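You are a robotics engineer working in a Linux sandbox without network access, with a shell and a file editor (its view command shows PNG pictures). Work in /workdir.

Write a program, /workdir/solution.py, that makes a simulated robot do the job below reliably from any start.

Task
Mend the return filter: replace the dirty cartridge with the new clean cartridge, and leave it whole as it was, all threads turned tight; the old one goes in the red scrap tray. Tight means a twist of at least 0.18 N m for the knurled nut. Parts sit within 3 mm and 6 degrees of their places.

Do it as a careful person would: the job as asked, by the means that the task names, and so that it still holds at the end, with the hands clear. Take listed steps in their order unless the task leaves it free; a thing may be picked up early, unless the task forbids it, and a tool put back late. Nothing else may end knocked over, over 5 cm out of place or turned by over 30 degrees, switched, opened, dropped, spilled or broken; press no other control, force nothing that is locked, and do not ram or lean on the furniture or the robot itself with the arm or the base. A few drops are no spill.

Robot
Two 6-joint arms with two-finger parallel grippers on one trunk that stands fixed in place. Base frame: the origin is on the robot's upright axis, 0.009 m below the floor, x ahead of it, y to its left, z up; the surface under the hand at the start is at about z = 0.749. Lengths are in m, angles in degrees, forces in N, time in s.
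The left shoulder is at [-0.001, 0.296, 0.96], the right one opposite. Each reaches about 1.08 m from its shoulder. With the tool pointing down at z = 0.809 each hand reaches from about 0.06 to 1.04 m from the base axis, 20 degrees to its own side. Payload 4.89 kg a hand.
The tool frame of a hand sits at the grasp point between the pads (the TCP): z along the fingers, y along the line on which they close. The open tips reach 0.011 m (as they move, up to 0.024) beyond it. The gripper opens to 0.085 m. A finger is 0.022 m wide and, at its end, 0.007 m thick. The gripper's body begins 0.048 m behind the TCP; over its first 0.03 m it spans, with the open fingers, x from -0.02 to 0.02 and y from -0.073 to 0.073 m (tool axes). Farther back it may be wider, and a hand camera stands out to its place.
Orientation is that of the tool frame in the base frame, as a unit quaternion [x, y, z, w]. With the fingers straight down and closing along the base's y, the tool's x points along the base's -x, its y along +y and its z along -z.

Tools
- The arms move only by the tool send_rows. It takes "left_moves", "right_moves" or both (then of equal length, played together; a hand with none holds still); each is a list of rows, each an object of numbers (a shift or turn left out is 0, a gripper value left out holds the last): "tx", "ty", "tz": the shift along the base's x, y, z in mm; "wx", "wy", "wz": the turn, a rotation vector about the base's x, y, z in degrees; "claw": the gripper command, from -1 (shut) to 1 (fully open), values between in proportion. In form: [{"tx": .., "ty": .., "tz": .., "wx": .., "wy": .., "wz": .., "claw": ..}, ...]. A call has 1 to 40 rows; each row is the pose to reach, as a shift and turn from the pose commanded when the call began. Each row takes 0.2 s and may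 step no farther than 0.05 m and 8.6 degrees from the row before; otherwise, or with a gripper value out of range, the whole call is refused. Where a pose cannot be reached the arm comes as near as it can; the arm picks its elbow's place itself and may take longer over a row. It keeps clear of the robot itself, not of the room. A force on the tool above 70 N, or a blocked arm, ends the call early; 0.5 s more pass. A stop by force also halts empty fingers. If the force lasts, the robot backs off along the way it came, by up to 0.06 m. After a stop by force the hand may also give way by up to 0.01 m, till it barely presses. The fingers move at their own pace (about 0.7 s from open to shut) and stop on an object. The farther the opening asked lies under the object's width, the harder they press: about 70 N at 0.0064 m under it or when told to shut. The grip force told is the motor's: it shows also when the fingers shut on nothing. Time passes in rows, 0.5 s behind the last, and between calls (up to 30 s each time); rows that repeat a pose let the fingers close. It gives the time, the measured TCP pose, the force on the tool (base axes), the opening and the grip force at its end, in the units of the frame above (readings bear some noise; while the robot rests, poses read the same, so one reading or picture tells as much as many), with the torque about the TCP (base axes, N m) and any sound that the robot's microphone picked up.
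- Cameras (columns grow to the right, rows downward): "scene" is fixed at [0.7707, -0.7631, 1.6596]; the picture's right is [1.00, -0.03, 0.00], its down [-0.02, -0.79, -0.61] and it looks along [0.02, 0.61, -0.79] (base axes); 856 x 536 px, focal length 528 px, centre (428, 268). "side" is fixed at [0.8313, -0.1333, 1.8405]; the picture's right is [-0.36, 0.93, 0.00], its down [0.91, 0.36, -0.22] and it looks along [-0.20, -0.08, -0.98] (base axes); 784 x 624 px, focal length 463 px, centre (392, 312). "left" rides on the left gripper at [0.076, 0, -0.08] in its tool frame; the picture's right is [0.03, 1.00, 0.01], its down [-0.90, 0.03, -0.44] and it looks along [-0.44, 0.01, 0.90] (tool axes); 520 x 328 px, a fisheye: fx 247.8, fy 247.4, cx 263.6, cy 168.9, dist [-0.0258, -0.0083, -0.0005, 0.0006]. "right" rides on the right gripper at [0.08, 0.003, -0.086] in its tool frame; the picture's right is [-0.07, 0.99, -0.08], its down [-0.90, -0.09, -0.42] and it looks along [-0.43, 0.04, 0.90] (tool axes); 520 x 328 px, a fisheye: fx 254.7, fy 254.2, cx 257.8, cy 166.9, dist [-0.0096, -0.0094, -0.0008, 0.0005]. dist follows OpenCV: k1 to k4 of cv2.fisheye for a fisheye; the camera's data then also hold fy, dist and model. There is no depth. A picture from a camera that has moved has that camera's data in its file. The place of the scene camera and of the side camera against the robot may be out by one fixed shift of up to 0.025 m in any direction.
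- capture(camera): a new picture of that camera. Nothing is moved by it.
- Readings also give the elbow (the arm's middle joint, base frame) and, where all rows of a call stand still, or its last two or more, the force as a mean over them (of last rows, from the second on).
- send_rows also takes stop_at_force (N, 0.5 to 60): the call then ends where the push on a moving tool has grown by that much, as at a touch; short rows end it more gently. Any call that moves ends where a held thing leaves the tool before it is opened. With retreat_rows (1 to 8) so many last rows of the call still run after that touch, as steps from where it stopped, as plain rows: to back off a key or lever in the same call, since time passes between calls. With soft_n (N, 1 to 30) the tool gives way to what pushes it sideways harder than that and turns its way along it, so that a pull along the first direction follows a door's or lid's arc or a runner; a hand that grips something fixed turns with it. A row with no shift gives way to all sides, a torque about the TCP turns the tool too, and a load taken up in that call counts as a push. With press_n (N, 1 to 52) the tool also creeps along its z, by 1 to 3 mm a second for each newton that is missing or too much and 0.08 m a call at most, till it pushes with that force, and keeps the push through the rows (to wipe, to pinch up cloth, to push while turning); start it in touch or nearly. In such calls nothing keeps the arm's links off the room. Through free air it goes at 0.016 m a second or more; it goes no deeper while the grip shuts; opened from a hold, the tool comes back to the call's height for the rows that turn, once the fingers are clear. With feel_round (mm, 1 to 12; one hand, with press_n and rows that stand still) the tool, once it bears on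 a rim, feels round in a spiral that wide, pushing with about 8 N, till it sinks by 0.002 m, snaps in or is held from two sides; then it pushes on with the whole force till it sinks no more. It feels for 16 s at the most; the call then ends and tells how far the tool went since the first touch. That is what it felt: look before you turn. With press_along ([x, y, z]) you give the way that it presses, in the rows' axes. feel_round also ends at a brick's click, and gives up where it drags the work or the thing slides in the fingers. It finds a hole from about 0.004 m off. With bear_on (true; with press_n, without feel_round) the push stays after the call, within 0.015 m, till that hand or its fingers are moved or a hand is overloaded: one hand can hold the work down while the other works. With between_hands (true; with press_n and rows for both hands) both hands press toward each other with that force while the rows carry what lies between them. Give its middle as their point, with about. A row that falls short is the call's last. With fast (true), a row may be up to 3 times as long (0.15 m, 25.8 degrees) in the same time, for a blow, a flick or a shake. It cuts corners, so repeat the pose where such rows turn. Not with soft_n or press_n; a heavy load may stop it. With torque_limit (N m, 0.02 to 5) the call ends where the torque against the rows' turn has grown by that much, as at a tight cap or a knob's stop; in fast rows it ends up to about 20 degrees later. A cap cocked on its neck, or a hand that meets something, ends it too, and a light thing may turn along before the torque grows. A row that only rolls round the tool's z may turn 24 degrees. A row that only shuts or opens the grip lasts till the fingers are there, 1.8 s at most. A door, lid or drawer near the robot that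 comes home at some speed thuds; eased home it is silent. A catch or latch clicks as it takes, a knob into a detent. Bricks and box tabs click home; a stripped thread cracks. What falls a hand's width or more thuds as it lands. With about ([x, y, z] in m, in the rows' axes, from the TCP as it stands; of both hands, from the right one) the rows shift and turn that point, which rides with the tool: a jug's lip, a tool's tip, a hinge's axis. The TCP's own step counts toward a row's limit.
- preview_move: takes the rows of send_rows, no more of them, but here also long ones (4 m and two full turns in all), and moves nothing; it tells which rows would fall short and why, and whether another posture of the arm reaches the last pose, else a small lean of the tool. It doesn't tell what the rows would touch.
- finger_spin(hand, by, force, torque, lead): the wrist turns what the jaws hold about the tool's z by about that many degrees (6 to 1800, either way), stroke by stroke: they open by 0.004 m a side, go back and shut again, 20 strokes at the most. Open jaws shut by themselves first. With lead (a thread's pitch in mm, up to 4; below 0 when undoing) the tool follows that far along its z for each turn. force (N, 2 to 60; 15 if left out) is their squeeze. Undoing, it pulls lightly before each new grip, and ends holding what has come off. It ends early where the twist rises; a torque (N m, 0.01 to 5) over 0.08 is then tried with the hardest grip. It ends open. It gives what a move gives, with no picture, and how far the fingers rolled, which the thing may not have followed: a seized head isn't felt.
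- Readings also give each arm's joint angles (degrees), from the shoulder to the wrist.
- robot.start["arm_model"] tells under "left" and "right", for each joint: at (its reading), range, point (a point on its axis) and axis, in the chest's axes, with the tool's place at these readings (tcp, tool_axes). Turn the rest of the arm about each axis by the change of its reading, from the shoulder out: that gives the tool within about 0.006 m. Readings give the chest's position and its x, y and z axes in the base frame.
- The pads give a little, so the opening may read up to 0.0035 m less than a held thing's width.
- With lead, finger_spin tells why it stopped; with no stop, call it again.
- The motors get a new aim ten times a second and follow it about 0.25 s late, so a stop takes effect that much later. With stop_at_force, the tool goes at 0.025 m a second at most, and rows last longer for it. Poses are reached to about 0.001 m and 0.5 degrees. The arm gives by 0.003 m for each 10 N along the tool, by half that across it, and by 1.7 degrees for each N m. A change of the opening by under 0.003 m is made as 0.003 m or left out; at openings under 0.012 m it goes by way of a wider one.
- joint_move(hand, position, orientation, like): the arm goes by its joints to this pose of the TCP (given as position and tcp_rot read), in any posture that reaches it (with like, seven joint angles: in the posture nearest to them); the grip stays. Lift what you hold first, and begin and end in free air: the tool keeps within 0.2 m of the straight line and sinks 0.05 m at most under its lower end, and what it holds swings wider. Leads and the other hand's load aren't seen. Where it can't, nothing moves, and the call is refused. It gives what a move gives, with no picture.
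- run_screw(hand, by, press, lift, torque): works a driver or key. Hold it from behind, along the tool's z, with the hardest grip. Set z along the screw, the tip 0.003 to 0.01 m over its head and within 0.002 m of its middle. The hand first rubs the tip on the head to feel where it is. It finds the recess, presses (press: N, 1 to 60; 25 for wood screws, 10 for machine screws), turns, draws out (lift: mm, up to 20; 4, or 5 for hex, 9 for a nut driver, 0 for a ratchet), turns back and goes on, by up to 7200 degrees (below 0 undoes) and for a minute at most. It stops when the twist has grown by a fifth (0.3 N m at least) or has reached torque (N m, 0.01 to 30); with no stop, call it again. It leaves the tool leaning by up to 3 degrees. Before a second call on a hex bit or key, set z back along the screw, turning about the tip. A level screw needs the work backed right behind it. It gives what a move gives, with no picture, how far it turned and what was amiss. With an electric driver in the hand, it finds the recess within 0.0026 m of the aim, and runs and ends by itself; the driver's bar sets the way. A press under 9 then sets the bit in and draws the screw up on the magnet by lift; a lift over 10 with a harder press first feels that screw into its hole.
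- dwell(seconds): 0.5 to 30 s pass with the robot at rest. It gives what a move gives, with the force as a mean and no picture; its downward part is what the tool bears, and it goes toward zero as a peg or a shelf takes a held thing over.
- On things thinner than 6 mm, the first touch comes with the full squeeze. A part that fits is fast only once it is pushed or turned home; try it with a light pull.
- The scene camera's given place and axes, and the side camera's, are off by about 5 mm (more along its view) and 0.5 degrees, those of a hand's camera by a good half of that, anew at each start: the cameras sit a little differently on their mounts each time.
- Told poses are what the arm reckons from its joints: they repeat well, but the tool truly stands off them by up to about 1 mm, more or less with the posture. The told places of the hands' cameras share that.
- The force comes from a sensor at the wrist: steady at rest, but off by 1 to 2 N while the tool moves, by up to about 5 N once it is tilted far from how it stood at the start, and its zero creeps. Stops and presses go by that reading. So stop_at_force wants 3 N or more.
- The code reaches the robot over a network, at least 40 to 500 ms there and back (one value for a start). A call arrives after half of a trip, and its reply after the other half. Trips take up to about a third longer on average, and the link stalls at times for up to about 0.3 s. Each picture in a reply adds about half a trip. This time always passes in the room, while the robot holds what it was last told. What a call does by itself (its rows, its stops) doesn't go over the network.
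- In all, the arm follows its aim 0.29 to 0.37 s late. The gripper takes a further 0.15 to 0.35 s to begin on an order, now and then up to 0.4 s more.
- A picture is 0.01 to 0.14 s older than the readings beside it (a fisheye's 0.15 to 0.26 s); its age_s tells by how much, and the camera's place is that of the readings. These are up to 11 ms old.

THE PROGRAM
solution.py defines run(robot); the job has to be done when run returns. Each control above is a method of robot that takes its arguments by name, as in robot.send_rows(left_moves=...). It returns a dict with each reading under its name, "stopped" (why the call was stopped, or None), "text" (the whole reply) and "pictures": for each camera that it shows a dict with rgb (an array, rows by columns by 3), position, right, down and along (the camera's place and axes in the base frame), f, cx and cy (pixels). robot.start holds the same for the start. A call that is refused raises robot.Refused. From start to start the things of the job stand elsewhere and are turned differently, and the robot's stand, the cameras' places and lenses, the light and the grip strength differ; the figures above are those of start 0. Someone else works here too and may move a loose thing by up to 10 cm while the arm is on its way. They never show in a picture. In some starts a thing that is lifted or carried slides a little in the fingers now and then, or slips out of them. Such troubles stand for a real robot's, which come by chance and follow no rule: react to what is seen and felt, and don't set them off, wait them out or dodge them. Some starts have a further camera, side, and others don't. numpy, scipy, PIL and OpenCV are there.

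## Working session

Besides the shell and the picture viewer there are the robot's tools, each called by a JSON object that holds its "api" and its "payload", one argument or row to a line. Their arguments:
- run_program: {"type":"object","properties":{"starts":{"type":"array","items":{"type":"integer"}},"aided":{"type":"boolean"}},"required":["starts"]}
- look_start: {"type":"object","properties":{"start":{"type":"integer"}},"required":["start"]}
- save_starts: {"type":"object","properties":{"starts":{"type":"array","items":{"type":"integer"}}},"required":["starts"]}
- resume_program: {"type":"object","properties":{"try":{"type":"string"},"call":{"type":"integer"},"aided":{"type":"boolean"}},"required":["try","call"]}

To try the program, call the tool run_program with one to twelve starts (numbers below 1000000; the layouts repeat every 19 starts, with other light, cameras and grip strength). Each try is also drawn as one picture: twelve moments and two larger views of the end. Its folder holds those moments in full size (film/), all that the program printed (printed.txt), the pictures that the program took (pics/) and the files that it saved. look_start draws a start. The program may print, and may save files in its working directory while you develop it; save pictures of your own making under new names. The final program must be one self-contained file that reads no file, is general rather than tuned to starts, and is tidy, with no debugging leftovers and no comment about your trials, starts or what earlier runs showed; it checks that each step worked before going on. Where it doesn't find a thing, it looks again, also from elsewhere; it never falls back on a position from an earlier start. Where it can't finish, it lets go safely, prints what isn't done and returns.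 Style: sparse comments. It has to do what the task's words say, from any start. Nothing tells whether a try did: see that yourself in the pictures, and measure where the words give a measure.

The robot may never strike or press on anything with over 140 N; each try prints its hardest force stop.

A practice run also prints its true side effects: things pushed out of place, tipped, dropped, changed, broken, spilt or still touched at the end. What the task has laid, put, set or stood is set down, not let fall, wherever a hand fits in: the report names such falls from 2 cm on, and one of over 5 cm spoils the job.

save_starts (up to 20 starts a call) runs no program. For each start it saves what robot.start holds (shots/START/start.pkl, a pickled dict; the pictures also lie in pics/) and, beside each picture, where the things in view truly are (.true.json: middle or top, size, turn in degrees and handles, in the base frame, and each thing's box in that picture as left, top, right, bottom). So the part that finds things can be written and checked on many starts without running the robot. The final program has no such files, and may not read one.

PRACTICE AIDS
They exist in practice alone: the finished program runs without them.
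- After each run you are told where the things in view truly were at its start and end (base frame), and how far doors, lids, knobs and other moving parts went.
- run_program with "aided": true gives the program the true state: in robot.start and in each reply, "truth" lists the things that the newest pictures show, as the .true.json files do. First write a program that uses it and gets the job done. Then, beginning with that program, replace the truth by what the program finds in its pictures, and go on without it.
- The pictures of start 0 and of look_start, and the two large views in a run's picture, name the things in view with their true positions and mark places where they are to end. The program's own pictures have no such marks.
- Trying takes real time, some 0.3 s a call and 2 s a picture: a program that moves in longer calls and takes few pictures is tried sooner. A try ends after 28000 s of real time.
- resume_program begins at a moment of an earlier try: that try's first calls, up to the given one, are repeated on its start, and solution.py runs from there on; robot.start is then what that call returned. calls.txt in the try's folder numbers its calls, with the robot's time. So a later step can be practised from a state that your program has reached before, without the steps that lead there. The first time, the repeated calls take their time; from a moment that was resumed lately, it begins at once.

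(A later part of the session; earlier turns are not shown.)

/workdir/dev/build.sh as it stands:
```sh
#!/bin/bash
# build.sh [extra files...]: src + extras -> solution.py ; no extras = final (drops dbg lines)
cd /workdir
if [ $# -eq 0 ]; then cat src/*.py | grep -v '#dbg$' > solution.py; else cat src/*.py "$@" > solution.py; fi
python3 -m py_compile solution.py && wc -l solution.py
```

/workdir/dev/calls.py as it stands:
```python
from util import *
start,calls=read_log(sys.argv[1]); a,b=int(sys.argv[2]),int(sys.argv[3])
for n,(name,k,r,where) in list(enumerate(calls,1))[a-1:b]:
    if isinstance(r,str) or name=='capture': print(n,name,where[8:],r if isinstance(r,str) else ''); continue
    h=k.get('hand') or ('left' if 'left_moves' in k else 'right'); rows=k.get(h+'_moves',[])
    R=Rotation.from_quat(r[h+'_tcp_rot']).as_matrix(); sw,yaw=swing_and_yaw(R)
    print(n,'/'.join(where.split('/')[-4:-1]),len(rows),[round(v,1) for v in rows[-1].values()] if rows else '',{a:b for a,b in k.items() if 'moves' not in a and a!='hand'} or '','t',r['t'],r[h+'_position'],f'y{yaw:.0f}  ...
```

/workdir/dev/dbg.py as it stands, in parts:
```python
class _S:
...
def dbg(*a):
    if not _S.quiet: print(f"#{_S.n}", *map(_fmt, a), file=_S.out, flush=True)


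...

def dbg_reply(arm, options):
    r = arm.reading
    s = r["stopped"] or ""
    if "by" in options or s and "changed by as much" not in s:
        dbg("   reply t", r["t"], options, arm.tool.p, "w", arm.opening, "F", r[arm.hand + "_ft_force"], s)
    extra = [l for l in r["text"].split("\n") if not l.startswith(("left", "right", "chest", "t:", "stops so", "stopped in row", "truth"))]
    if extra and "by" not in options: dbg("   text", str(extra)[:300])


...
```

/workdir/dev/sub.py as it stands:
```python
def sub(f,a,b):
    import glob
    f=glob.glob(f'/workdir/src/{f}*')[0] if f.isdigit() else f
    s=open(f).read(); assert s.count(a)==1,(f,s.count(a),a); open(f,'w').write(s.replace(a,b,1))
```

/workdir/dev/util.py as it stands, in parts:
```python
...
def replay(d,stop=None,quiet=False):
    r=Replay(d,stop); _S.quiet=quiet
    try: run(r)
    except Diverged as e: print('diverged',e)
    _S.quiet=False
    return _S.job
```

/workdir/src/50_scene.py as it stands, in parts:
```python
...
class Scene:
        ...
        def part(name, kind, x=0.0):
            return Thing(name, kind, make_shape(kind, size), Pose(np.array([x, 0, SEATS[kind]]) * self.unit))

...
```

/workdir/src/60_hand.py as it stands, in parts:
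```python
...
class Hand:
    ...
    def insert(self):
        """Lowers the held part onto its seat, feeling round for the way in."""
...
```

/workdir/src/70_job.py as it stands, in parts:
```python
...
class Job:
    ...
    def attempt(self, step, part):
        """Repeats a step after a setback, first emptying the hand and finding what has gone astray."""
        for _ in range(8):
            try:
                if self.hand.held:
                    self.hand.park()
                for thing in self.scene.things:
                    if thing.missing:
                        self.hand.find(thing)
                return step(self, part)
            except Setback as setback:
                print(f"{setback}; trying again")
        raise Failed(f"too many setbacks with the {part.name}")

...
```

```bash
cd /workdir; cut -c1-230 runs/012_start0/dbg.txt
```

```text
#25 calibrated [0.7402 -0.1879 0.7569] -47.06 1.004 [1.8 -0.1 -2.5 -4.1 4.1 -4] 35
#31 tray 992.9 -430.5 115.4 139.1 42.75 0.9689
#37 recognise clean cartridge [0.9128 -0.3004 0.7912] yaw -47.1 tilt 0 0.7629 0.9869 | err [-0.2 -0.4  0.2] true yaw -47.0 tilt 0
#37 ===== unscrew near nut
#39 confirm filter bowl [0.7403 -0.1886 0.7957] yaw -47.1 tilt 0 0.7593 1 | err [ 0.3 -0.6 -0.3] true yaw -47.0 tilt 0
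#39 seated near nut [0.6960 -0.1409 0.8349] yaw -47.1 tilt 0 0.858 [0.049 -0.18 1.1] 5.844e-16 | err [-0.  -0.9 -0.1] true yaw 72.0 tilt 0
#43    reply t 151.9 by:-1800 lead:-1.25 [0.6964 -0.1404 0.8632] w 0.038 F [0.7, 0.2, -0.4] 
#44    reply t 215.4 by:-1800 lead:-1.25 [0.6956 -0.1407 0.8661] w 0.038 F [0.0, -0.1, -0.3] 
#45    reply t 233.7 by:-1800 lead:-1.25 [0.6957 -0.1410 0.8720] w 0.0253 F [0.5, 1.0, -0.7] it has come off its thread and is still held
#45 take near nut 0.0253 0.0254 [-0.00045 0 0.033]
#49 held near nut [0.7052 -0.0278 0.7835] yaw 162.8 tilt 0 0.658 [-0.0021 5.9e-15 1] 0.1231 | err [-0.8  0.2 -0.5] true yaw 106.0 tilt 1
#51 lowered near nut [0.13 -0.3 0.31]
#54 confirm near nut [0.7061 -0.0289 0.7653] yaw 162.8 tilt 0 0.8462 0.7782 | err [ 0.1 -0.9  0.3] true yaw 106.0 tilt 0
#54 ===== unscrew far nut
#57 confirm filter bowl [0.7399 -0.1883 0.7957] yaw -47.0 tilt 0 0.8191 1 | err [-0.1 -0.3 -0.3] true yaw -47.0 tilt 0
#57 seated far nut [0.7843 -0.2360 0.8331] yaw -47.0 tilt 0 0.8117 [-0.024 0.32 -0.67] 1.289e-15 | err [ 0.3 -1.  -0.9] true yaw 86.0 tilt 0
#60    reply t 328.7 by:-1800 lead:-1.25 [0.7834 -0.2351 0.8622] w 0.038 F [0.2, 0.7, -0.3] 
#61    reply t 392 by:-1800 lead:-1.25 [0.7835 -0.2348 0.8654] w 0.0376 F [0.4, 0.2, -0.6] 
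#62    reply t 438.7 by:-1800 lead:-1.25 [0.7847 -0.2354 0.8724] w 0.0253 F [0.0, 0.2, -0.9] it has come off its thread and is still held
#62 take far nut 0.0253 0.0254 [0.00017 0 0.033]
#66 held far nut [0.8384 -0.1024 0.7812] yaw 153.9 tilt 1 0.726 [-1.6 7.6e-15 3.8] -0.6572 | err [-0.6  0.6 -1.8] true yaw 109.0 tilt 1
#68 lowered far nut [0.049 0.27 -2.3]
#71 confirm far nut [0.8412 -0.1034 0.7653] yaw 153.9 tilt 0 0.8156 0.7916 | err [ 0.2 -0.4  0.3] true yaw 108.0 tilt 0
#71 ===== lay_aside cover
#74 confirm filter bowl [0.7396 -0.1879 0.7957] yaw -47.2 tilt 0 0.8514 1 | err [-0.4  0.1 -0.3] true yaw -47.0 tilt 0
#74 seated cover [0.7396 -0.1879 0.8490] yaw -47.3 tilt 0 0.8051 [-0.0099 0.28 -0.56] -0.08543 | err [-0.4  0.1 -1. ] true yaw -47.0 tilt 0
#81 take cover 0.0236 0.02369 [9.9e-05 0 0.076]
#85 held cover [0.7653 0.0323 0.8085] yaw -47.1 tilt 0 0.8049 [-0.42 4.2e-14 0.39] -0.08512 | err [ 0.3  0.3 -0.5] true yaw -47.0 tilt 0
#87 lowered cover [-0.1 -0.46 0.53]
#90 confirm cover [0.7650 0.0312 0.7888] yaw -47.1 tilt 0 0.8372 0.9749 | err [ 0.   0.2 -0.2] true yaw -47.0 tilt 0
#90 ===== lay_aside bypass valve
#92 confirm filter bowl [0.7398 -0.1882 0.7957] yaw -47.2 tilt 0 0.8817 1 | err [-0.2 -0.2 -0.3] true yaw -47.0 tilt 0
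#92 seated bypass valve [0.7398 -0.1882 0.8465] yaw -44.5 tilt 0 0.7592 [-0.073 -0.44 0.35] 2.72 | err [-0.2 -0.2  0.5] true yaw -47.0 tilt 0
#96 take bypass valve 0.0239 0.02369 [-2.6e-05 0 0.038]
#100 held bypass valve [0.8852 -0.1777 0.7883] yaw -44.4 tilt 3 0.7633 [-0.036 3.3e-14 1.1] 3.692 | err [ 0.2 -0.7 -0.7] true yaw -47.0 tilt 1
#102 lowered bypass valve [-0.32 -0.048 0.092]
#105 confirm bypass valve [0.8849 -0.1776 0.7697] yaw -45.4 tilt 0 0.8034 0.838 | err [-0.1  0.4 -0.3] true yaw -47.0 tilt 0
#105 ===== scrap dirty cartridge
#105 leans -40:0.039 -35:0.035 -30:0.032 -25:0.028 -20:0.026 -15:0.023 -10:0.021 -5:0.02 0:0.02 5:0.02 10:0.021 15:0.023 20:0.026 25:0.028 30:0.032 35:0.035 40:0.039
#107 confirm filter bowl [0.7400 -0.1880 0.7957] yaw -47.2 tilt 0 0.8664 1 | err [ 0.   0.  -0.3] true yaw -47.0 tilt 0
#107 seated dirty cartridge [0.7400 -0.1880 0.8086] yaw -47.2 tilt 0 0.8174 [0.048 -0.16 -0.33] 4.383e-15 | err [ 1.   0.  -0.4] true yaw -47.0 tilt 0
#110 take dirty cartridge 0.0431 0.04296 [-0.0053 0 0.072]
#114 held dirty cartridge [0.9738 -0.4098 0.8400] yaw 120.3 tilt 1 0.7662 [-0.93 4.9e-14 0.32] -1.898 | err [-0.2  1.2 -0. ] true yaw 120.0 tilt 1
#114 confirm scrap tray [0.9922 -0.4280 0.7719] yaw 42.9 tilt 0 0.8054 0.8502 | err [-0.8  3.  -1.1] true yaw -47.0 tilt 0
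#116 lowered dirty cartridge [0.67 0.6 -0.23]
#119 confirm dirty cartridge [0.9742 -0.4089 0.7952] yaw 120.0 tilt 0 0.8751 0.9055 | err [ 0.2  0.1 -0.8] true yaw 120.0 tilt 0
#119 ===== fit clean cartridge
#121 confirm clean cartridge [0.9124 -0.2997 0.7912] yaw -47.1 tilt 0 0.6967 0.9661 | err [-0.6  0.3  0.2] true yaw -47.0 tilt 0
#124 take clean cartridge 0.0431 0.04296 [0.00072 0 0.072]
#127 held clean cartridge [0.7396 -0.1875 0.8769] yaw -47.4 tilt 2 0.6756 [-0.17 1.6e-14 0.26] 1.474 | err [-0.4  0.5 -0.1] true yaw -48.0 tilt 1
#127 confirm filter bowl [0.7396 -0.1882 0.7957] yaw -47.5 tilt 0 0.8659 1 | err [-0.4 -0.2 -0.3] true yaw -47.0 tilt 0
#130 lowered clean cartridge [0.69 0.096 0.33]
#133 confirm filter bowl [0.7401 -0.1879 0.7957] yaw -47.2 tilt 0 0.8677 1 | err [ 0.1  0.1 -0.3] true yaw -47.0 tilt 0
#133 seated clean cartridge [0.7401 -0.1879 0.8092] yaw -47.2 tilt 0 0.8691 [-0.0096 0.27 0.27] -1.112e-15 | err [0.1 0.1 0.2] true yaw -47.0 tilt 0
#133 ===== fit bypass valve
#135 confirm bypass valve [0.8848 -0.1774 0.7697] yaw -46.3 tilt 0 0.8054 0.8411 | err [-0.2  0.6 -0.3] true yaw -47.0 tilt 0
#142 take bypass valve 0.0236 0.02369 [-0.00018 0 0.038]
#145 held bypass valve [0.7401 -0.1882 0.8799] yaw -47.2 tilt 4 0.7887 [-0.37 1.1e-13 0.91] 4.151 | err [ 0.1 -0.2 -1.1] true yaw -47.0 tilt 0
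#145 confirm filter bowl [0.7400 -0.1884 0.7957] yaw -47.2 tilt 0 0.8355 1 | err [-0.  -0.4 -0.3] true yaw -47.0 tilt 0
#147 lowered bypass valve [0.031 -0.25 0.31]
#150 confirm filter bowl [0.7398 -0.1879 0.7957] yaw -47.1 tilt 0 0.8819 1 | err [-0.2  0.1 -0.3] true yaw -47.0 tilt 0
#150 seated bypass valve [0.7398 -0.1879 0.8481] yaw -44.8 tilt 0 0.7316 [-0.0075 -0.37 1.9] 2.364 | err [-0.2  1.1  2.1] true yaw -47.0 tilt 0
#150 ===== fit cover
#152 confirm cover [0.7652 0.0315 0.7888] yaw -47.1 tilt 0 0.8371 0.9802 | err [ 0.2  0.5 -0.2] true yaw -47.0 tilt 0
#155 take cover 0.0236 0.02369 [5e-05 0 0.076]
#158 held cover [0.7394 -0.1874 0.9161] yaw -47.2 tilt 0 0.7841 [0.34 9.9e-14 -0.66] -0.1693 | err [-0.6  0.6  0.1] true yaw -47.0 tilt 0
#158 confirm filter bowl [0.7398 -0.1881 0.7957] yaw -47.2 tilt 0 0.8841 1 | err [-0.2 -0.1 -0.3] true yaw -47.0 tilt 0
#162 lowered cover [-0.097 0.27 -0.13]
#165 confirm filter bowl [0.7396 -0.1883 0.7957] yaw -47.2 tilt 0 0.8485 1 | err [-0.4 -0.3 -0.3] true yaw -47.0 tilt 0
#165 seated cover [0.7396 -0.1883 0.8495] yaw -47.4 tilt 0 0.8223 [-0.00028 0.21 -0.077] -0.2196 | err [-0.4 -0.3 -0.5] true yaw -47.0 tilt 0
#165 ===== screw_on near nut
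#167 confirm near nut [0.7059 -0.0283 0.7653] yaw 162.8 tilt 0 0.8303 0.8103 | err [-0.1 -0.3  0.3] true yaw 106.0 tilt 0
#170 take near nut 0.0253 0.0254 [-0.00048 3.1e-35 0.034]
#173 held near nut [0.6954 -0.1407 0.8678] yaw -47.5 tilt 1 0.6201 [-0.04 -1.3e-14 0.00023] -0.8308 | err [ 0.4  0.3 -0.2] true yaw -104.0 tilt 0
#173 confirm filter bowl [0.7404 -0.1884 0.7957] yaw -47.2 tilt 0 0.7945 1 | err [ 0.4 -0.4 -0.3] true yaw -47.0 tilt 0
#175 lowered near nut [-0.37 -0.031 -1.5]
#176    reply t 711.6 by:1800 lead:1.25 torque:0.33 [0.6960 -0.1408 0.8640] w 0.038 F [0.2, 0.2, 0.2] 
#177    reply t 776.6 by:1800 lead:1.25 torque:0.33 [0.6952 -0.1403 0.8613] w 0.038 F [0.7, 0.5, -0.4] 
#178    reply t 811.5 by:1800 lead:1.25 torque:0.33 [0.6958 -0.1409 0.8609] w 0.038 F [0.1, -0.3, -0.7] the twist at the wrist rose to the torque asked for
#180 confirm filter bowl [0.7391 -0.1885 0.7957] yaw -46.9 tilt 0 0.7547 1 | err [ 0.1 -0.5 -0.3] true yaw -47.0 tilt 0
#180 seated near nut [0.6946 -0.1409 0.8351] yaw -46.9 tilt 0 0.7508 [0.26 -0.16 1.4] 1.917e-15 | err [-0.4  0.1  1.1] true yaw 169.0 tilt 0
#180 ===== screw_on far nut
#182 confirm far nut [0.8409 -0.1031 0.7653] yaw 153.9 tilt 0 0.8276 0.787 | err [-0.1 -0.1  0.3] true yaw 108.0 tilt 0
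#189 take far nut 0.0253 0.0254 [-0.00024 -4.8e-35 0.034]
#192 held far nut [0.7836 -0.2355 0.8670] yaw -46.7 tilt 0 0.7934 [-1.2 -1.7e-13 0.74] -0.212 | err [-0.4  0.5 -1. ] true yaw -92.0 tilt 0
#192 confirm filter bowl [0.7388 -0.1878 0.7957] yaw -46.8 tilt 0 0.7162 1 | err [-0.2  0.2 -0.3] true yaw -47.0 tilt 0
#194 lowered far nut [0.013 -0.75 -1.4]
#195    reply t 907.6 by:1800 lead:1.25 torque:0.33 [0.7830 -0.2356 0.8631] w 0.038 F [0.5, -0.3, -0.5] 
#196    reply t 971.5 by:1800 lead:1.25 torque:0.33 [0.7834 -0.2355 0.8605] w 0.0376 F [0.4, -0.2, -0.2] 
#197    reply t 997.1 by:1800 lead:1.25 torque:0.33 [0.7823 -0.2360 0.8599] w 0.0369 F [0.5, -0.4, -0.2] the twist at the wrist rose to the torque asked for
#199 confirm filter bowl [0.7384 -0.1882 0.7957] yaw -47.6 tilt 0 0.8283 1 | err [ 0.4 -0.2 -0.3] true yaw -47.0 tilt 0
#199 seated far nut [0.7824 -0.2363 0.8329] yaw -47.6 tilt 0 0.8114 [-0.1 -0.16 -0.89] -4.739e-15 | err [ 0.4 -0.3 -1.1] true yaw -172.0 tilt 0
```

```bash
cd /workdir
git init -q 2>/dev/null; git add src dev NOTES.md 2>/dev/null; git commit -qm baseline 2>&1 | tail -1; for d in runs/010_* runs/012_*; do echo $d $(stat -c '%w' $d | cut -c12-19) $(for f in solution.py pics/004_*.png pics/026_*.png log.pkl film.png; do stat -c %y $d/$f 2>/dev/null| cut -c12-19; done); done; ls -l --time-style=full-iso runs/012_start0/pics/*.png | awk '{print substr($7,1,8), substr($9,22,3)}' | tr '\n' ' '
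```

```text
bash: line 110: git: command not found
runs/010_start10 09:03:59 09:03:59 00:00:00 09:04:42 00:00:00
runs/010_start11 09:05:09 09:05:09 00:00:00 09:05:59 00:00:00
runs/010_start14 09:03:57 09:03:57 00:00:00 09:04:40 00:00:00
runs/010_start2 09:04:44 09:04:44 00:00:00 09:05:28 00:00:00
runs/010_start26 09:05:14 09:05:14 00:00:00 09:06:02 00:00:00
runs/010_start33 09:03:58 09:03:58 00:00:00 09:04:42 00:00:00
runs/010_start4 09:03:59 09:03:59 00:00:00 09:04:45 00:00:00
runs/010_start7 09:05:13 09:05:13 00:00:00 09:06:02 00:00:00
runs/012_start0 09:31:34 09:31:34 09:56:03 00:00:00
00:00:00 000 00:00:00 000 00:00:00 000 00:00:00 000 00:00:00 005 00:00:00 007 00:00:00 010 00:00:00 012 00:00:00 015 00:00:00 017 00:00:00 024 00:00:00 027 00:00:00 029 00:00:00 032 00:00:00 034 00:00:00 037 00:00:00 040 00:00:00 042 00:00:00 045 00:00:00 047 00:00:00 050 00:00:00 064 00:00:00 070 00:00:00 073 00:00:00 085 00:00:00 090 00:00:00 093 00:00:00 105 00:00:00 111 00:00:00 113 00:00:00 121 00:00:00 127 00:00:00 129 00:00:00 136 00:00:00 142 00:00:00 144 00:00:00 150 00:00:00 157 00:00:00 159 00:00:00 169 00:00:00 174 00:00:00 177 00:00:00 183 00:00:00 190 00:00:00 192 00:00:00 199 00:00:00 208 00:00:00 210 00:00:00 221 00:00:00 230 
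```

View /workdir/runs/012_start0/film.png

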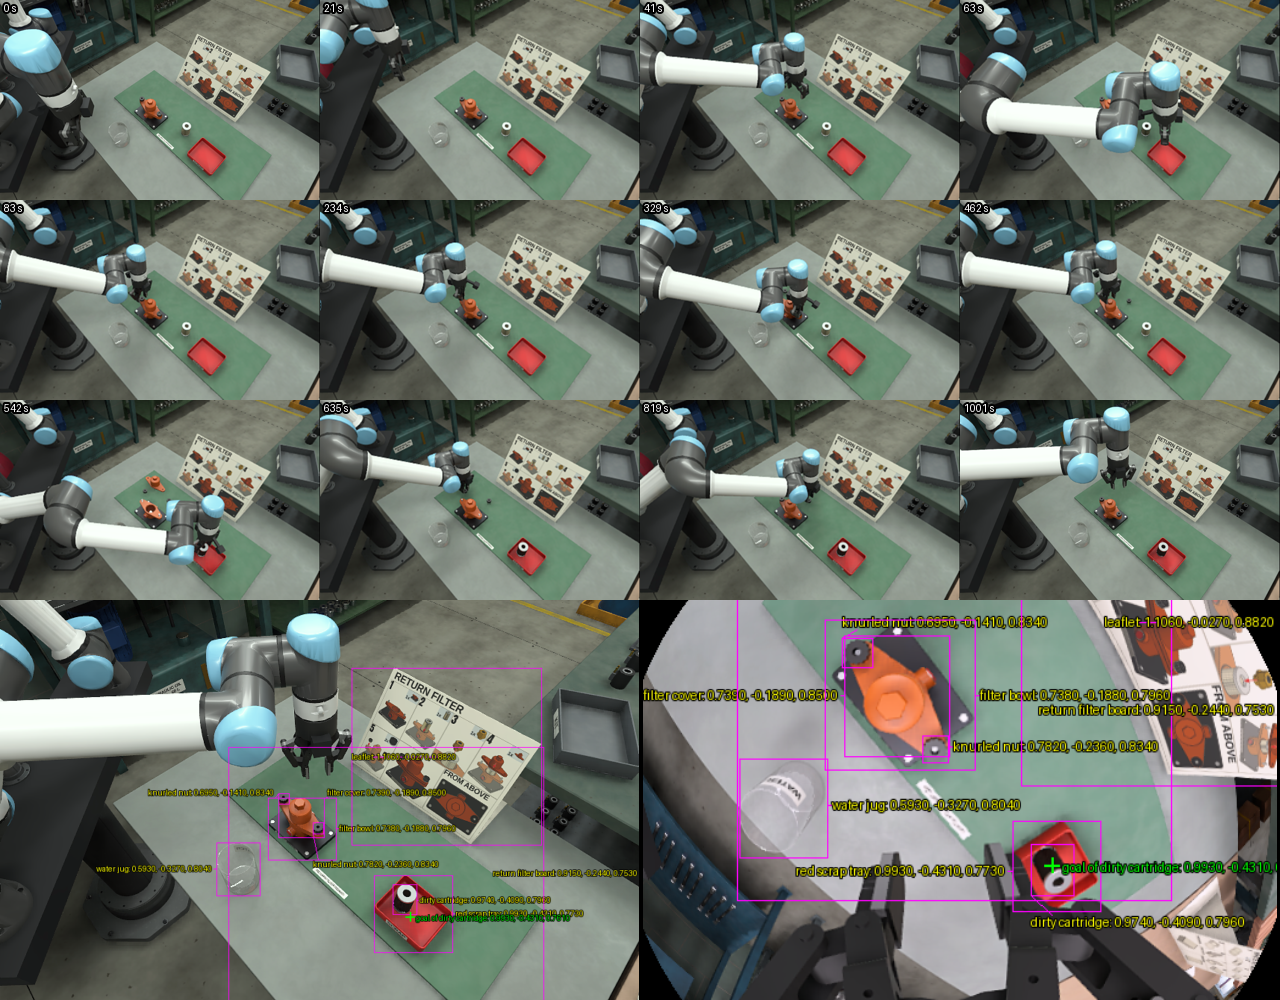

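```bash
cd /workdir && mkdir -p bak && cp -r src bak/src_012 && python3 - <<'E'
import sys; sys.path.insert(0,'dev')
from sub import sub
sub('70','''            try:
                if self.hand.held:''','''            dbg_state(self, step, part)  #dbg
            try:
                if self.hand.held:''')
sub('dev/dbg.py','''def dbg_reply(''','''def dbg_state(job, step, part):
    if _S.out.name != "dbg.txt": return
    import pickle
    s, h = job.scene, job.hand
    pk = lambda p: p and (p.p, p.R)
    if not hasattr(_S, "board"):
        _S.board = 1
        pickle.dump(vars(s.board), open("board.pkl", "wb"))
    pickle.dump(dict(hand=job.arm.hand, mount=job.arm.mount, gains=job.arm.gains, size=s.size, step=(step.__name__, part.name),
                     things={t.name: (pk(t.pose), t.seated, t.missing) for t in s.things}, linkage=vars(job.arm.linkage),
                     tray=s.tray.shape and s.tray.shape.prisms[0][0], held=h.held and h.held.name, hold=pk(h.hold)),
                open(f"state{_S.n}.pkl", "wb"))


def dbg_reply(''')
E
dev/build.sh dev/dbg.py dev/hook.py
```

```text
1375 solution.py
```

{"api": "run_program", "payload": {
  "starts": [1,2,3,4,5,6,11,33],
  "aided": true
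}}

```text
start 1: the program ran to its end; ended at 626 s after 113 calls; force stops 0; side effects: none; picture: runs/013_start1/film.png
truly, at the start (base frame, m): clean cartridge middle [0.933, -0.319, 0.784], turned -40.0 degrees; filter cover middle [0.748, -0.228, 0.842], turned -40.0 degrees; knurled nut middle [0.699, -0.187, 0.827], turned -40.0 degrees; knurled nut middle [0.797, -0.269, 0.828], turned 136.0 degrees; red scrap tray top [1.028, -0.439, 0.755], turned -40.0 degrees; gear pump middle [0.862, -0.611, 0.804], turned -3.0 degrees
truly, at the end (base frame, m): clean cartridge middle [0.933, -0.319, 0.784], turned -40.0 degrees; filter cover middle [0.748, -0.228, 0.842], turned -40.0 degrees; knurled nut middle [0.774, -0.099, 0.759], turned -17.0 degrees; knurled nut middle [0.853, -0.187, 0.759], turned -48.0 degrees; red scrap tray top [1.028, -0.439, 0.755], turned -40.0 degrees; leaflet middle [1.105, -0.039, 0.875], turned -41.0 degrees; filter bowl middle [0.748, -0.228, 0.789], turned -40.0 degrees
the far nut slipped out of the fingers; trying again
FAILED the far nut was not found
cpu 5.529213548

start 2: the program ran to its end; ended at 1147 s after 195 calls; force stops 0; side effects: none; picture: runs/013_start2/film.png
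truly, at the start (base frame, m): clean cartridge middle [0.927, -0.27, 0.783], turned -43.0 degrees; filter cover middle [0.746, -0.171, 0.841], turned -43.0 degrees; knurled nut middle [0.699, -0.128, 0.825], turned -43.0 degrees; knurled nut middle [0.793, -0.215, 0.827], turned -129.0 degrees; red scrap tray top [1.017, -0.394, 0.753], turned -43.0 degrees
truly, at the end (base frame, m): clean cartridge middle [0.745, -0.171, 0.8], turned -43.0 degrees; filter cover middle [0.746, -0.171, 0.841], turned -43.0 degrees; knurled nut middle [0.699, -0.127, 0.825], turned -121.0 degrees; knurled nut middle [0.792, -0.215, 0.825], turned 159.0 degrees; dirty cartridge middle [0.982, -0.39, 0.787], turned -121.0 degrees; red scrap tray top [1.017, -0.394, 0.753], turned -43.0 degrees; filter bowl middle [0.745, -0.171, 0.787], turned -43.0 degrees; return filter board middle [0.925, -0.214, 0.745], turned -43.0 degrees; red scrap tray middle [1.017, -0.394, 0.764], turned -43.0 degrees; leaflet middle [1.098, 0.011, 0.874], turned -45.0 degrees
cpu 8.675518739

start 3: the program ran to its end; ended at 476 s after 124 calls; force stops 0; side effects: none; picture: runs/013_start3/film.png
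truly, at the start (base frame, m): clean cartridge middle [0.936, -0.276, 0.785], turned -41.0 degrees; filter cover middle [0.753, -0.181, 0.84], turned -42.0 degrees; knurled nut middle [0.707, -0.14, 0.826], turned 158.0 degrees; knurled nut middle [0.799, -0.221, 0.826], turned -82.0 degrees; red scrap tray top [1.029, -0.397, 0.756], turned -41.0 degrees; degreaser spray bottle middle [0.721, 0.357, 0.879], turned 83.0 degrees; filter bowl middle [0.753, -0.181, 0.789], turned -41.0 degrees; soap dispenser middle [0.908, -0.61, 0.827], turned -44.0 degrees
truly, at the end (base frame, m): clean cartridge middle [0.936, -0.276, 0.785], turned -41.0 degrees; bypass valve middle [0.659, -0.08, 0.764], turned -42.0 degrees; filter cover middle [0.899, -0.141, 0.783], turned -42.0 degrees; knurled nut middle [0.78, -0.052, 0.76], turned 8.0 degrees; knurled nut middle [0.721, -0.021, 0.76], turned 119.0 degrees; dirty cartridge middle [0.753, -0.181, 0.802], turned -41.0 degrees; red scrap tray top [1.029, -0.397, 0.756], turned -41.0 degrees
the bypass valve is not where it was; trying again
FAILED the bypass valve was not found
cpu 5.732454868

start 4: the program ran to its end; ended at 614 s after 151 calls; force stops 0; side effects: none; picture: runs/013_start4/film.png
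truly, at the start (base frame, m): clean cartridge middle [0.898, 0.125, 0.776], turned 4.0 degrees; filter cover middle [0.702, 0.062, 0.835], turned 4.0 degrees; knurled nut middle [0.637, 0.058, 0.819], turned 4.0 degrees; knurled nut middle [0.766, 0.066, 0.821], turned -142.0 degrees; red scrap tray top [1.05, 0.105, 0.746], turned 4.0 degrees
truly, at the end (base frame, m): clean cartridge middle [0.702, 0.062, 0.794], turned 4.0 degrees; bypass valve middle [0.881, 0.045, 0.756], turned 70.0 degrees; filter cover middle [0.697, 0.178, 0.774], turned 4.0 degrees; knurled nut middle [0.562, 0.072, 0.75], turned -45.0 degrees; knurled nut middle [0.563, 0.163, 0.75], turned -11.0 degrees; dirty cartridge middle [1.027, 0.081, 0.781], turned -165.0 degrees; red scrap tray top [1.049, 0.105, 0.746], turned 4.0 degrees
the bypass valve is not where it was; trying again
FAILED the bypass valve was not found
cpu 7.655205919

start 5: the program ran to its end; ended at 615 s after 171 calls; force stops 0; side effects: none; picture: runs/013_start5/film.png
truly, at the start (base frame, m): clean cartridge middle [0.943, -0.232, 0.773], turned -42.0 degrees; filter cover middle [0.762, -0.134, 0.83], turned -42.0 degrees; knurled nut middle [0.715, -0.091, 0.815], turned -43.0 degrees; knurled nut middle [0.809, -0.177, 0.815], turned 50.0 degrees; red scrap tray top [1.034, -0.356, 0.743], turned -42.0 degrees
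truly, at the end (base frame, m): clean cartridge middle [0.762, -0.134, 0.79], turned -43.0 degrees; bypass valve middle [0.807, -0.048, 0.752], turned 99.0 degrees; filter cover middle [0.862, -0.018, 0.77], turned -42.0 degrees; knurled nut middle [0.771, 0.011, 0.747], turned -13.0 degrees; knurled nut middle [0.894, -0.11, 0.747], turned 71.0 degrees; dirty cartridge middle [1.002, -0.346, 0.776], turned -130.0 degrees; red scrap tray top [1.034, -0.356, 0.742], turned -42.0 degrees
the bypass valve slipped out of the fingers; trying again
the bypass valve is not where it was; trying again
FAILED the bypass valve was not found
cpu 8.080897806

start 6: the program ran to its end; ended at 986 s after 207 calls; force stops 0; side effects: none; picture: runs/013_start6/film.png
truly, at the start (base frame, m): clean cartridge middle [0.925, -0.263, 0.782], turned -39.0 degrees; filter cover middle [0.737, -0.178, 0.841], turned -38.0 degrees; knurled nut middle [0.686, -0.137, 0.827], turned -164.0 degrees; knurled nut middle [0.789, -0.219, 0.826], turned -108.0 degrees; red scrap tray top [1.023, -0.38, 0.751], turned -39.0 degrees; motor oil bottle middle [0.598, -0.367, 0.852], turned -57.0 degrees; motor oil bottle middle [0.669, 0.342, 0.852], turned -132.0 degrees; filter bowl middle [0.737, -0.178, 0.786], turned -39.0 degrees
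truly, at the end (base frame, m): clean cartridge middle [0.737, -0.178, 0.8], turned -38.0 degrees; filter cover middle [0.737, -0.178, 0.841], turned -38.0 degrees; knurled nut middle [0.685, -0.137, 0.825], turned 151.0 degrees; knurled nut middle [0.788, -0.218, 0.825], turned -150.0 degrees; dirty cartridge middle [0.984, -0.377, 0.786], turned -134.0 degrees; red scrap tray top [1.023, -0.38, 0.751], turned -39.0 degrees; filter bowl middle [0.737, -0.177, 0.786], turned -38.0 degrees; motor oil bottle middle [0.598, -0.367, 0.852], turned -57.0 degrees; return filter board middle [0.918, -0.207, 0.743], turned -39.0 degrees; red scrap tray middle [1.023, -0.38, 0.762], turned -39.0 degrees; leaflet middle [1.071, 0.032, 0.872], turned -41.0 degrees; motor oil bottle middle [0.669, 0.342, 0.852], turned -132.0 degrees
cpu 9.029762336

start 11: the program ran to its end; ended at 1066 s after 259 calls; force stops 0; side effects: none; picture: runs/013_start11/film.png
truly, at the start (base frame, m): clean cartridge middle [0.914, -0.148, 0.783], turned 3.0 degrees; filter cover middle [0.717, -0.209, 0.842], turned 3.0 degrees; knurled nut middle [0.652, -0.213, 0.828], turned -138.0 degrees; knurled nut middle [0.782, -0.206, 0.826], turned 3.0 degrees; red scrap tray top [1.066, -0.17, 0.753], turned 3.0 degrees; spray can middle [0.467, -0.453, 0.84], turned -113.0 degrees; leaflet middle [0.775, 0.166, 0.874], turned 5.0 degrees; filter bowl middle [0.717, -0.209, 0.788], turned 3.0 degrees
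truly, at the end (base frame, m): clean cartridge middle [0.717, -0.209, 0.801], turned 3.0 degrees; filter cover middle [0.718, -0.21, 0.842], turned 3.0 degrees; knurled nut middle [0.653, -0.213, 0.826], turned 138.0 degrees; knurled nut middle [0.814, -0.176, 0.757], turned 90.0 degrees; dirty cartridge middle [1.035, -0.17, 0.788], turned 165.0 degrees; red scrap tray top [1.066, -0.17, 0.753], turned 3.0 degrees; leaflet middle [0.775, 0.166, 0.874], turned 5.0 degrees; soap dispenser middle [1.105, 0.19, 0.823], turned -5.0 degrees; return filter board middle [0.872, -0.11, 0.745], turned 3.0 degrees; grey tray middle [1.075, 0.478, 0.923], turned -87.0 degrees
the far nut is not on its seat; trying again
FAILED the far nut was not found
cpu 9.39007664

start 33: the program crashed; ended at 140 s after 66 calls; force stops 0; side effects: none; picture: runs/013_start33/film.png
truly, at the start (base frame, m): clean cartridge middle [0.891, -0.349, 0.786], turned -47.0 degrees; filter cover middle [0.719, -0.236, 0.842], turned -47.0 degrees; knurled nut middle [0.677, -0.19, 0.829], turned -177.0 degrees; knurled nut middle [0.761, -0.281, 0.829], turned -94.0 degrees; red scrap tray top [0.971, -0.479, 0.757], turned -47.0 degrees; soap dispenser middle [0.756, -0.629, 0.828], turned 57.0 degrees
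truly, at the end (base frame, m): clean cartridge middle [0.891, -0.349, 0.786], turned -47.0 degrees; filter cover middle [0.719, -0.236, 0.842], turned -47.0 degrees; knurled nut middle [0.677, -0.19, 0.829], turned -177.0 degrees; knurled nut middle [0.761, -0.281, 0.829], turned -94.0 degrees; red scrap tray top [0.971, -0.479, 0.757], turned -47.0 degrees; leaflet middle [1.065, -0.062, 0.878], turned -50.0 degrees; return filter board middle [0.894, -0.292, 0.749], turned -47.0 degrees; filter bowl middle [0.719, -0.236, 0.79], turned -47.0 degrees
cpu 3.96057617
Traceback (most recent call last):
  File "solution.py", line 1373, in run
    _run(_Recorder(robot))
    ~~~~^^^^^^^^^^^^^^^^^^
  File "solution.py", line 1270, in run
    hand.find(thing, views[:1])
    ~~~~~~~~~^^^^^^^^^^^^^^^^^^
  File "solution.py", line 1022, in find
    raise Failed(f"the {thing.name} was not found")
<run_path>.Failed: the scrap tray was not found
```

```bash
cd /workdir
for s in 1 3 4; do echo == $s; grep -v "leans" runs/013_start$s/dbg.txt | tail -9 | cut -c1-250; done
```

```text
== 1
#58 ===== unscrew far nut
#61 confirm filter bowl [0.7471 -0.2283 0.7883] yaw -40.4 tilt 0 0.8113 1 | err [-0.9 -0.3 -0.7] true yaw -40.0 tilt 0
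#61 seated far nut [0.7960 -0.2698 0.8272] yaw -40.4 tilt 0 0.8356 [0.052 0.41 1.4] 7.17e-16 | err [-1.  -0.8 -0.8] true yaw 136.0 tilt 0
#65    reply t 427.1 by:-1800 lead:-1.25 [0.7965 -0.2693 0.8571] w 0.0371 F [-0.7, -0.2, -0.8] 
#66    reply t 491.9 by:-1800 lead:-1.25 [0.7960 -0.2690 0.8599] w 0.0374 F [-0.2, 0.1, -0.4] 
#67    reply t 524.4 by:-1800 lead:-1.25 [0.7961 -0.2695 0.8670] w 0.0254 F [-0.2, -0.2, -1.1] it has come off its thread and is still held
#67 take far nut 0.0254 0.02503 [0.00022 0 0.033]
#70    reply t 530.5  [0.8382 -0.1981 0.8414] w 0 F [-0.7, -0.1, -0.6] stopped in row 10 (right hand): the held thing left the tool; the commanded pose is now the measured one
#112 recognise far nut [0.9568 -0.0134 0.7584] yaw -40.4 tilt 0 0.2351 0.4087 | err [182.8  85.6  -0.6] true yaw -17.0 tilt 0
== 3
#89 lowered cover [0.68 0.16 -0.1]
#92 confirm cover [0.8990 -0.1405 0.7823] yaw -42.0 tilt 0 0.8055 0.9773 | err [ 0.   0.5 -0.7] true yaw -42.0 tilt 0
#92 ===== lay_aside bypass valve
#94 confirm filter bowl [0.7527 -0.1810 0.7889] yaw -41.4 tilt 0 0.8496 1 | err [-0.3 -0.  -0.1] true yaw -41.0 tilt 0
#94 seated bypass valve [0.7527 -0.1810 0.8369] yaw -42.2 tilt 0 0.6631 [-0.019 0.14 0.28] -0.785 | err [-0.3 -0.  -0.1] true yaw -41.0 tilt 0
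#97 take bypass valve 0.0223 0.02243 [0.00028 0 0.038]
#101 held bypass valve [0.6584 -0.0814 0.7828] yaw -42.4 tilt 3 0.6833 [-1.6 -1.1e-13 1.6] -2.864 | err [ 0.4 -1.4 -2.2] true yaw -42.0 tilt 0
#103 lowered bypass valve [0.69 0.45 -0.47]
#106 confirm bypass valve [0.6589 -0.0803 0.7643] yaw -41.9 tilt 0 0.8105 0.5162 | err [-0.1 -0.3  0.3] true yaw -42.0 tilt 0
== 4
#119 take clean cartridge 0.0432 0.04282 [4.5e-05 0 0.071]
#122 held clean cartridge [0.7017 0.0629 0.8602] yaw 3.7 tilt 1 0.6829 [-0.63 6.6e-16 1.1] 1.183 | err [ 0.7 -0.1 -0.8] true yaw 4.0 tilt 1
#122 confirm filter bowl [0.7016 0.0622 0.7803] yaw 3.7 tilt 0 0.8074 1 | err [ 0.6  0.2 -0.7] true yaw 4.0 tilt 0
#128 lowered clean cartridge [-0.23 -0.64 0.59]
#131 confirm filter bowl [0.7019 0.0624 0.7803] yaw 3.6 tilt 0 0.8179 1 | err [ 0.9  0.4 -0.7] true yaw 4.0 tilt 0
#131 seated clean cartridge [0.7019 0.0624 0.7939] yaw 3.6 tilt 0 0.8717 [0.02 -0.15 0.48] 2.285e-15 | err [-0.1  0.4 -0.1] true yaw 4.0 tilt 0
#131 ===== fit bypass valve
#133 confirm bypass valve [0.8152 0.0875 0.7544] yaw 5.3 tilt 0 0 0 
#142 recognise bypass valve [0.8812 0.0448 0.7544] yaw -9.5 tilt 0 0.3954 0.715 | err [ 0.2 -0.2 -1.6] true yaw 70.0 tilt 102
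```

```bash
cd /workdir && echo == 5; grep -E "valve|left the|reply.*row" runs/013_start5/dbg.txt | cut -c1-250; echo == 11; grep -A12 "screw_on far" runs/013_start11/dbg.txt | cut -c1-220; echo == 33; cat runs/013_start33/dbg.txt | cut -c1-150
```

```text
== 5
#92 ===== lay_aside bypass valve
#94 seated bypass valve [0.7610 -0.1337 0.8268] yaw -46.7 tilt 0 0.667 [0.0059 0.12 0.84] -4.269 | err [-1.   0.3 -0.2] true yaw -43.0 tilt 0
#97 take bypass valve 0.0241 0.02339 [-5.4e-05 0 0.039]
#101 held bypass valve [0.7577 0.0851 0.7698] yaw -46.7 tilt 3 0.7239 [-1.6 1.2e-13 1.1] -2.877 | err [ 0.7 -0.9 -2.2] true yaw -44.0 tilt 1
#103 lowered bypass valve [0.68 -0.038 -0.38]
#106 confirm bypass valve [0.7566 0.0858 0.7505] yaw -43.3 tilt 0 0.8354 0.8275 | err [-1.4 -0.2 -0.5] true yaw -44.0 tilt 0
#134 ===== fit bypass valve
#136 confirm bypass valve [0.7571 0.0866 0.7505] yaw -43.6 tilt 0 0.8119 0.8056 | err [-0.9  0.6 -0.5] true yaw -44.0 tilt 0
#140 take bypass valve 0.0231 0.02339 [0.00047 0 0.038]
#142    reply t 562.1  [0.7600 -0.0501 0.8581] w 0 F [0.4, -0.4, -0.5] stopped in row 7 (right hand): the held thing left the tool; the commanded pose is now the measured one
#151 recognise bypass valve [0.8065 -0.0493 0.7505] yaw -47.2 tilt 0 0.4995 0.6672 | err [-0.5 -1.3 -1.5] true yaw 99.0 tilt 54
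#153 confirm bypass valve [0.8063 -0.0500 0.7505] yaw -52.3 tilt 0 0.4402 0.6953 | err [-0.7 -2.  -1.5] true yaw 99.0 tilt 54
#162 recognise bypass valve [0.8067 -0.0487 0.7505] yaw -52.1 tilt 0 0.4613 0.6686 | err [-0.3 -0.7 -1.5] true yaw 99.0 tilt 54
== 11
#195 ===== screw_on far nut
#197 confirm far nut [0.7723 -0.0935 0.7579] yaw 155.2 tilt 0 0.7973 0.7877 | err [0.3 0.5 0.9] true yaw -24.0 tilt 0
#201 take far nut 0.0255 0.02549 [0.00041 1.8e-34 0.033]
#204 held far nut [0.7815 -0.2085 0.8561] yaw 2.6 tilt 2 0.52 [-3.2 2.8e-14 4.5] -1.368 | err [-2.5 -2.5 -3.9] true yaw -176.0 tilt 0
#204 confirm filter bowl [0.7168 -0.2091 0.7885] yaw 3.0 tilt 0 0.6232 1 | err [-1.2 -0.1  0.5] true yaw 3.0 tilt 0
#210 lowered far nut [0.81 0.052 -4.4]
#211    reply t 957.8 by:1800 lead:1.25 torque:0.33 [0.7842 -0.2049 0.8583] w 0 F [0.2, 0.1, 0.2] the grip shut on nothing
#212    reply t 960.2 by:1800 lead:1.25 torque:0.33 [0.7842 -0.2049 0.8583] w 0 F [0.1, -0.2, 0.3] the jaws are shut, and hold nothing
#213    reply t 962.7 by:1800 lead:1.25 torque:0.33 [0.7842 -0.2049 0.8583] w 0 F [0.1, -0.2, 0.1] the jaws are shut, and hold nothing
#214    reply t 965.2 by:1800 lead:1.25 torque:0.33 [0.7842 -0.2049 0.8583] w 0 F [0.2, 0.0, 0.2] the jaws are shut, and hold nothing
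#215    reply t 967.7 by:1800 lead:1.25 torque:0.33 [0.7842 -0.2049 0.8583] w 0 F [0.3, 0.1, 0.5] the jaws are shut, and hold nothing
#217 confirm filter bowl [0.7177 -0.2098 0.7885] yaw 2.9 tilt 0 0.7308 1 | err [-0.3 -0.8  0.5] true yaw 3.0 tilt 0
#217 seated far nut [0.7830 -0.2065 0.8293] yaw 2.9 tilt 0 0.2517 [0.51 -0.55 2.7] 1.598e-15 | err [-31.  -30.5  72.3] true yaw 90.0 tilt 180
== 33
#25 calibrated [0.7182 -0.2351 0.7530] -47.25 0.9597 [-0.32 0.58 1.5 -2.8 -5.3 4.2] 33
#31 tray 969.6 -478.2 124.7 146.5 42.92 0.544
#41 tray 969.8 -478.1 125.1 147.6 42.78 0.5686
#49 tray 1030 -75.94 43.41 59.14 83.16 0.7238
#57 tray 1122 -205.5 39.96 86.95 59.04 0.6657
#66 tray 1034 -79.8 41.98 60.32 83.48 0.6827
```

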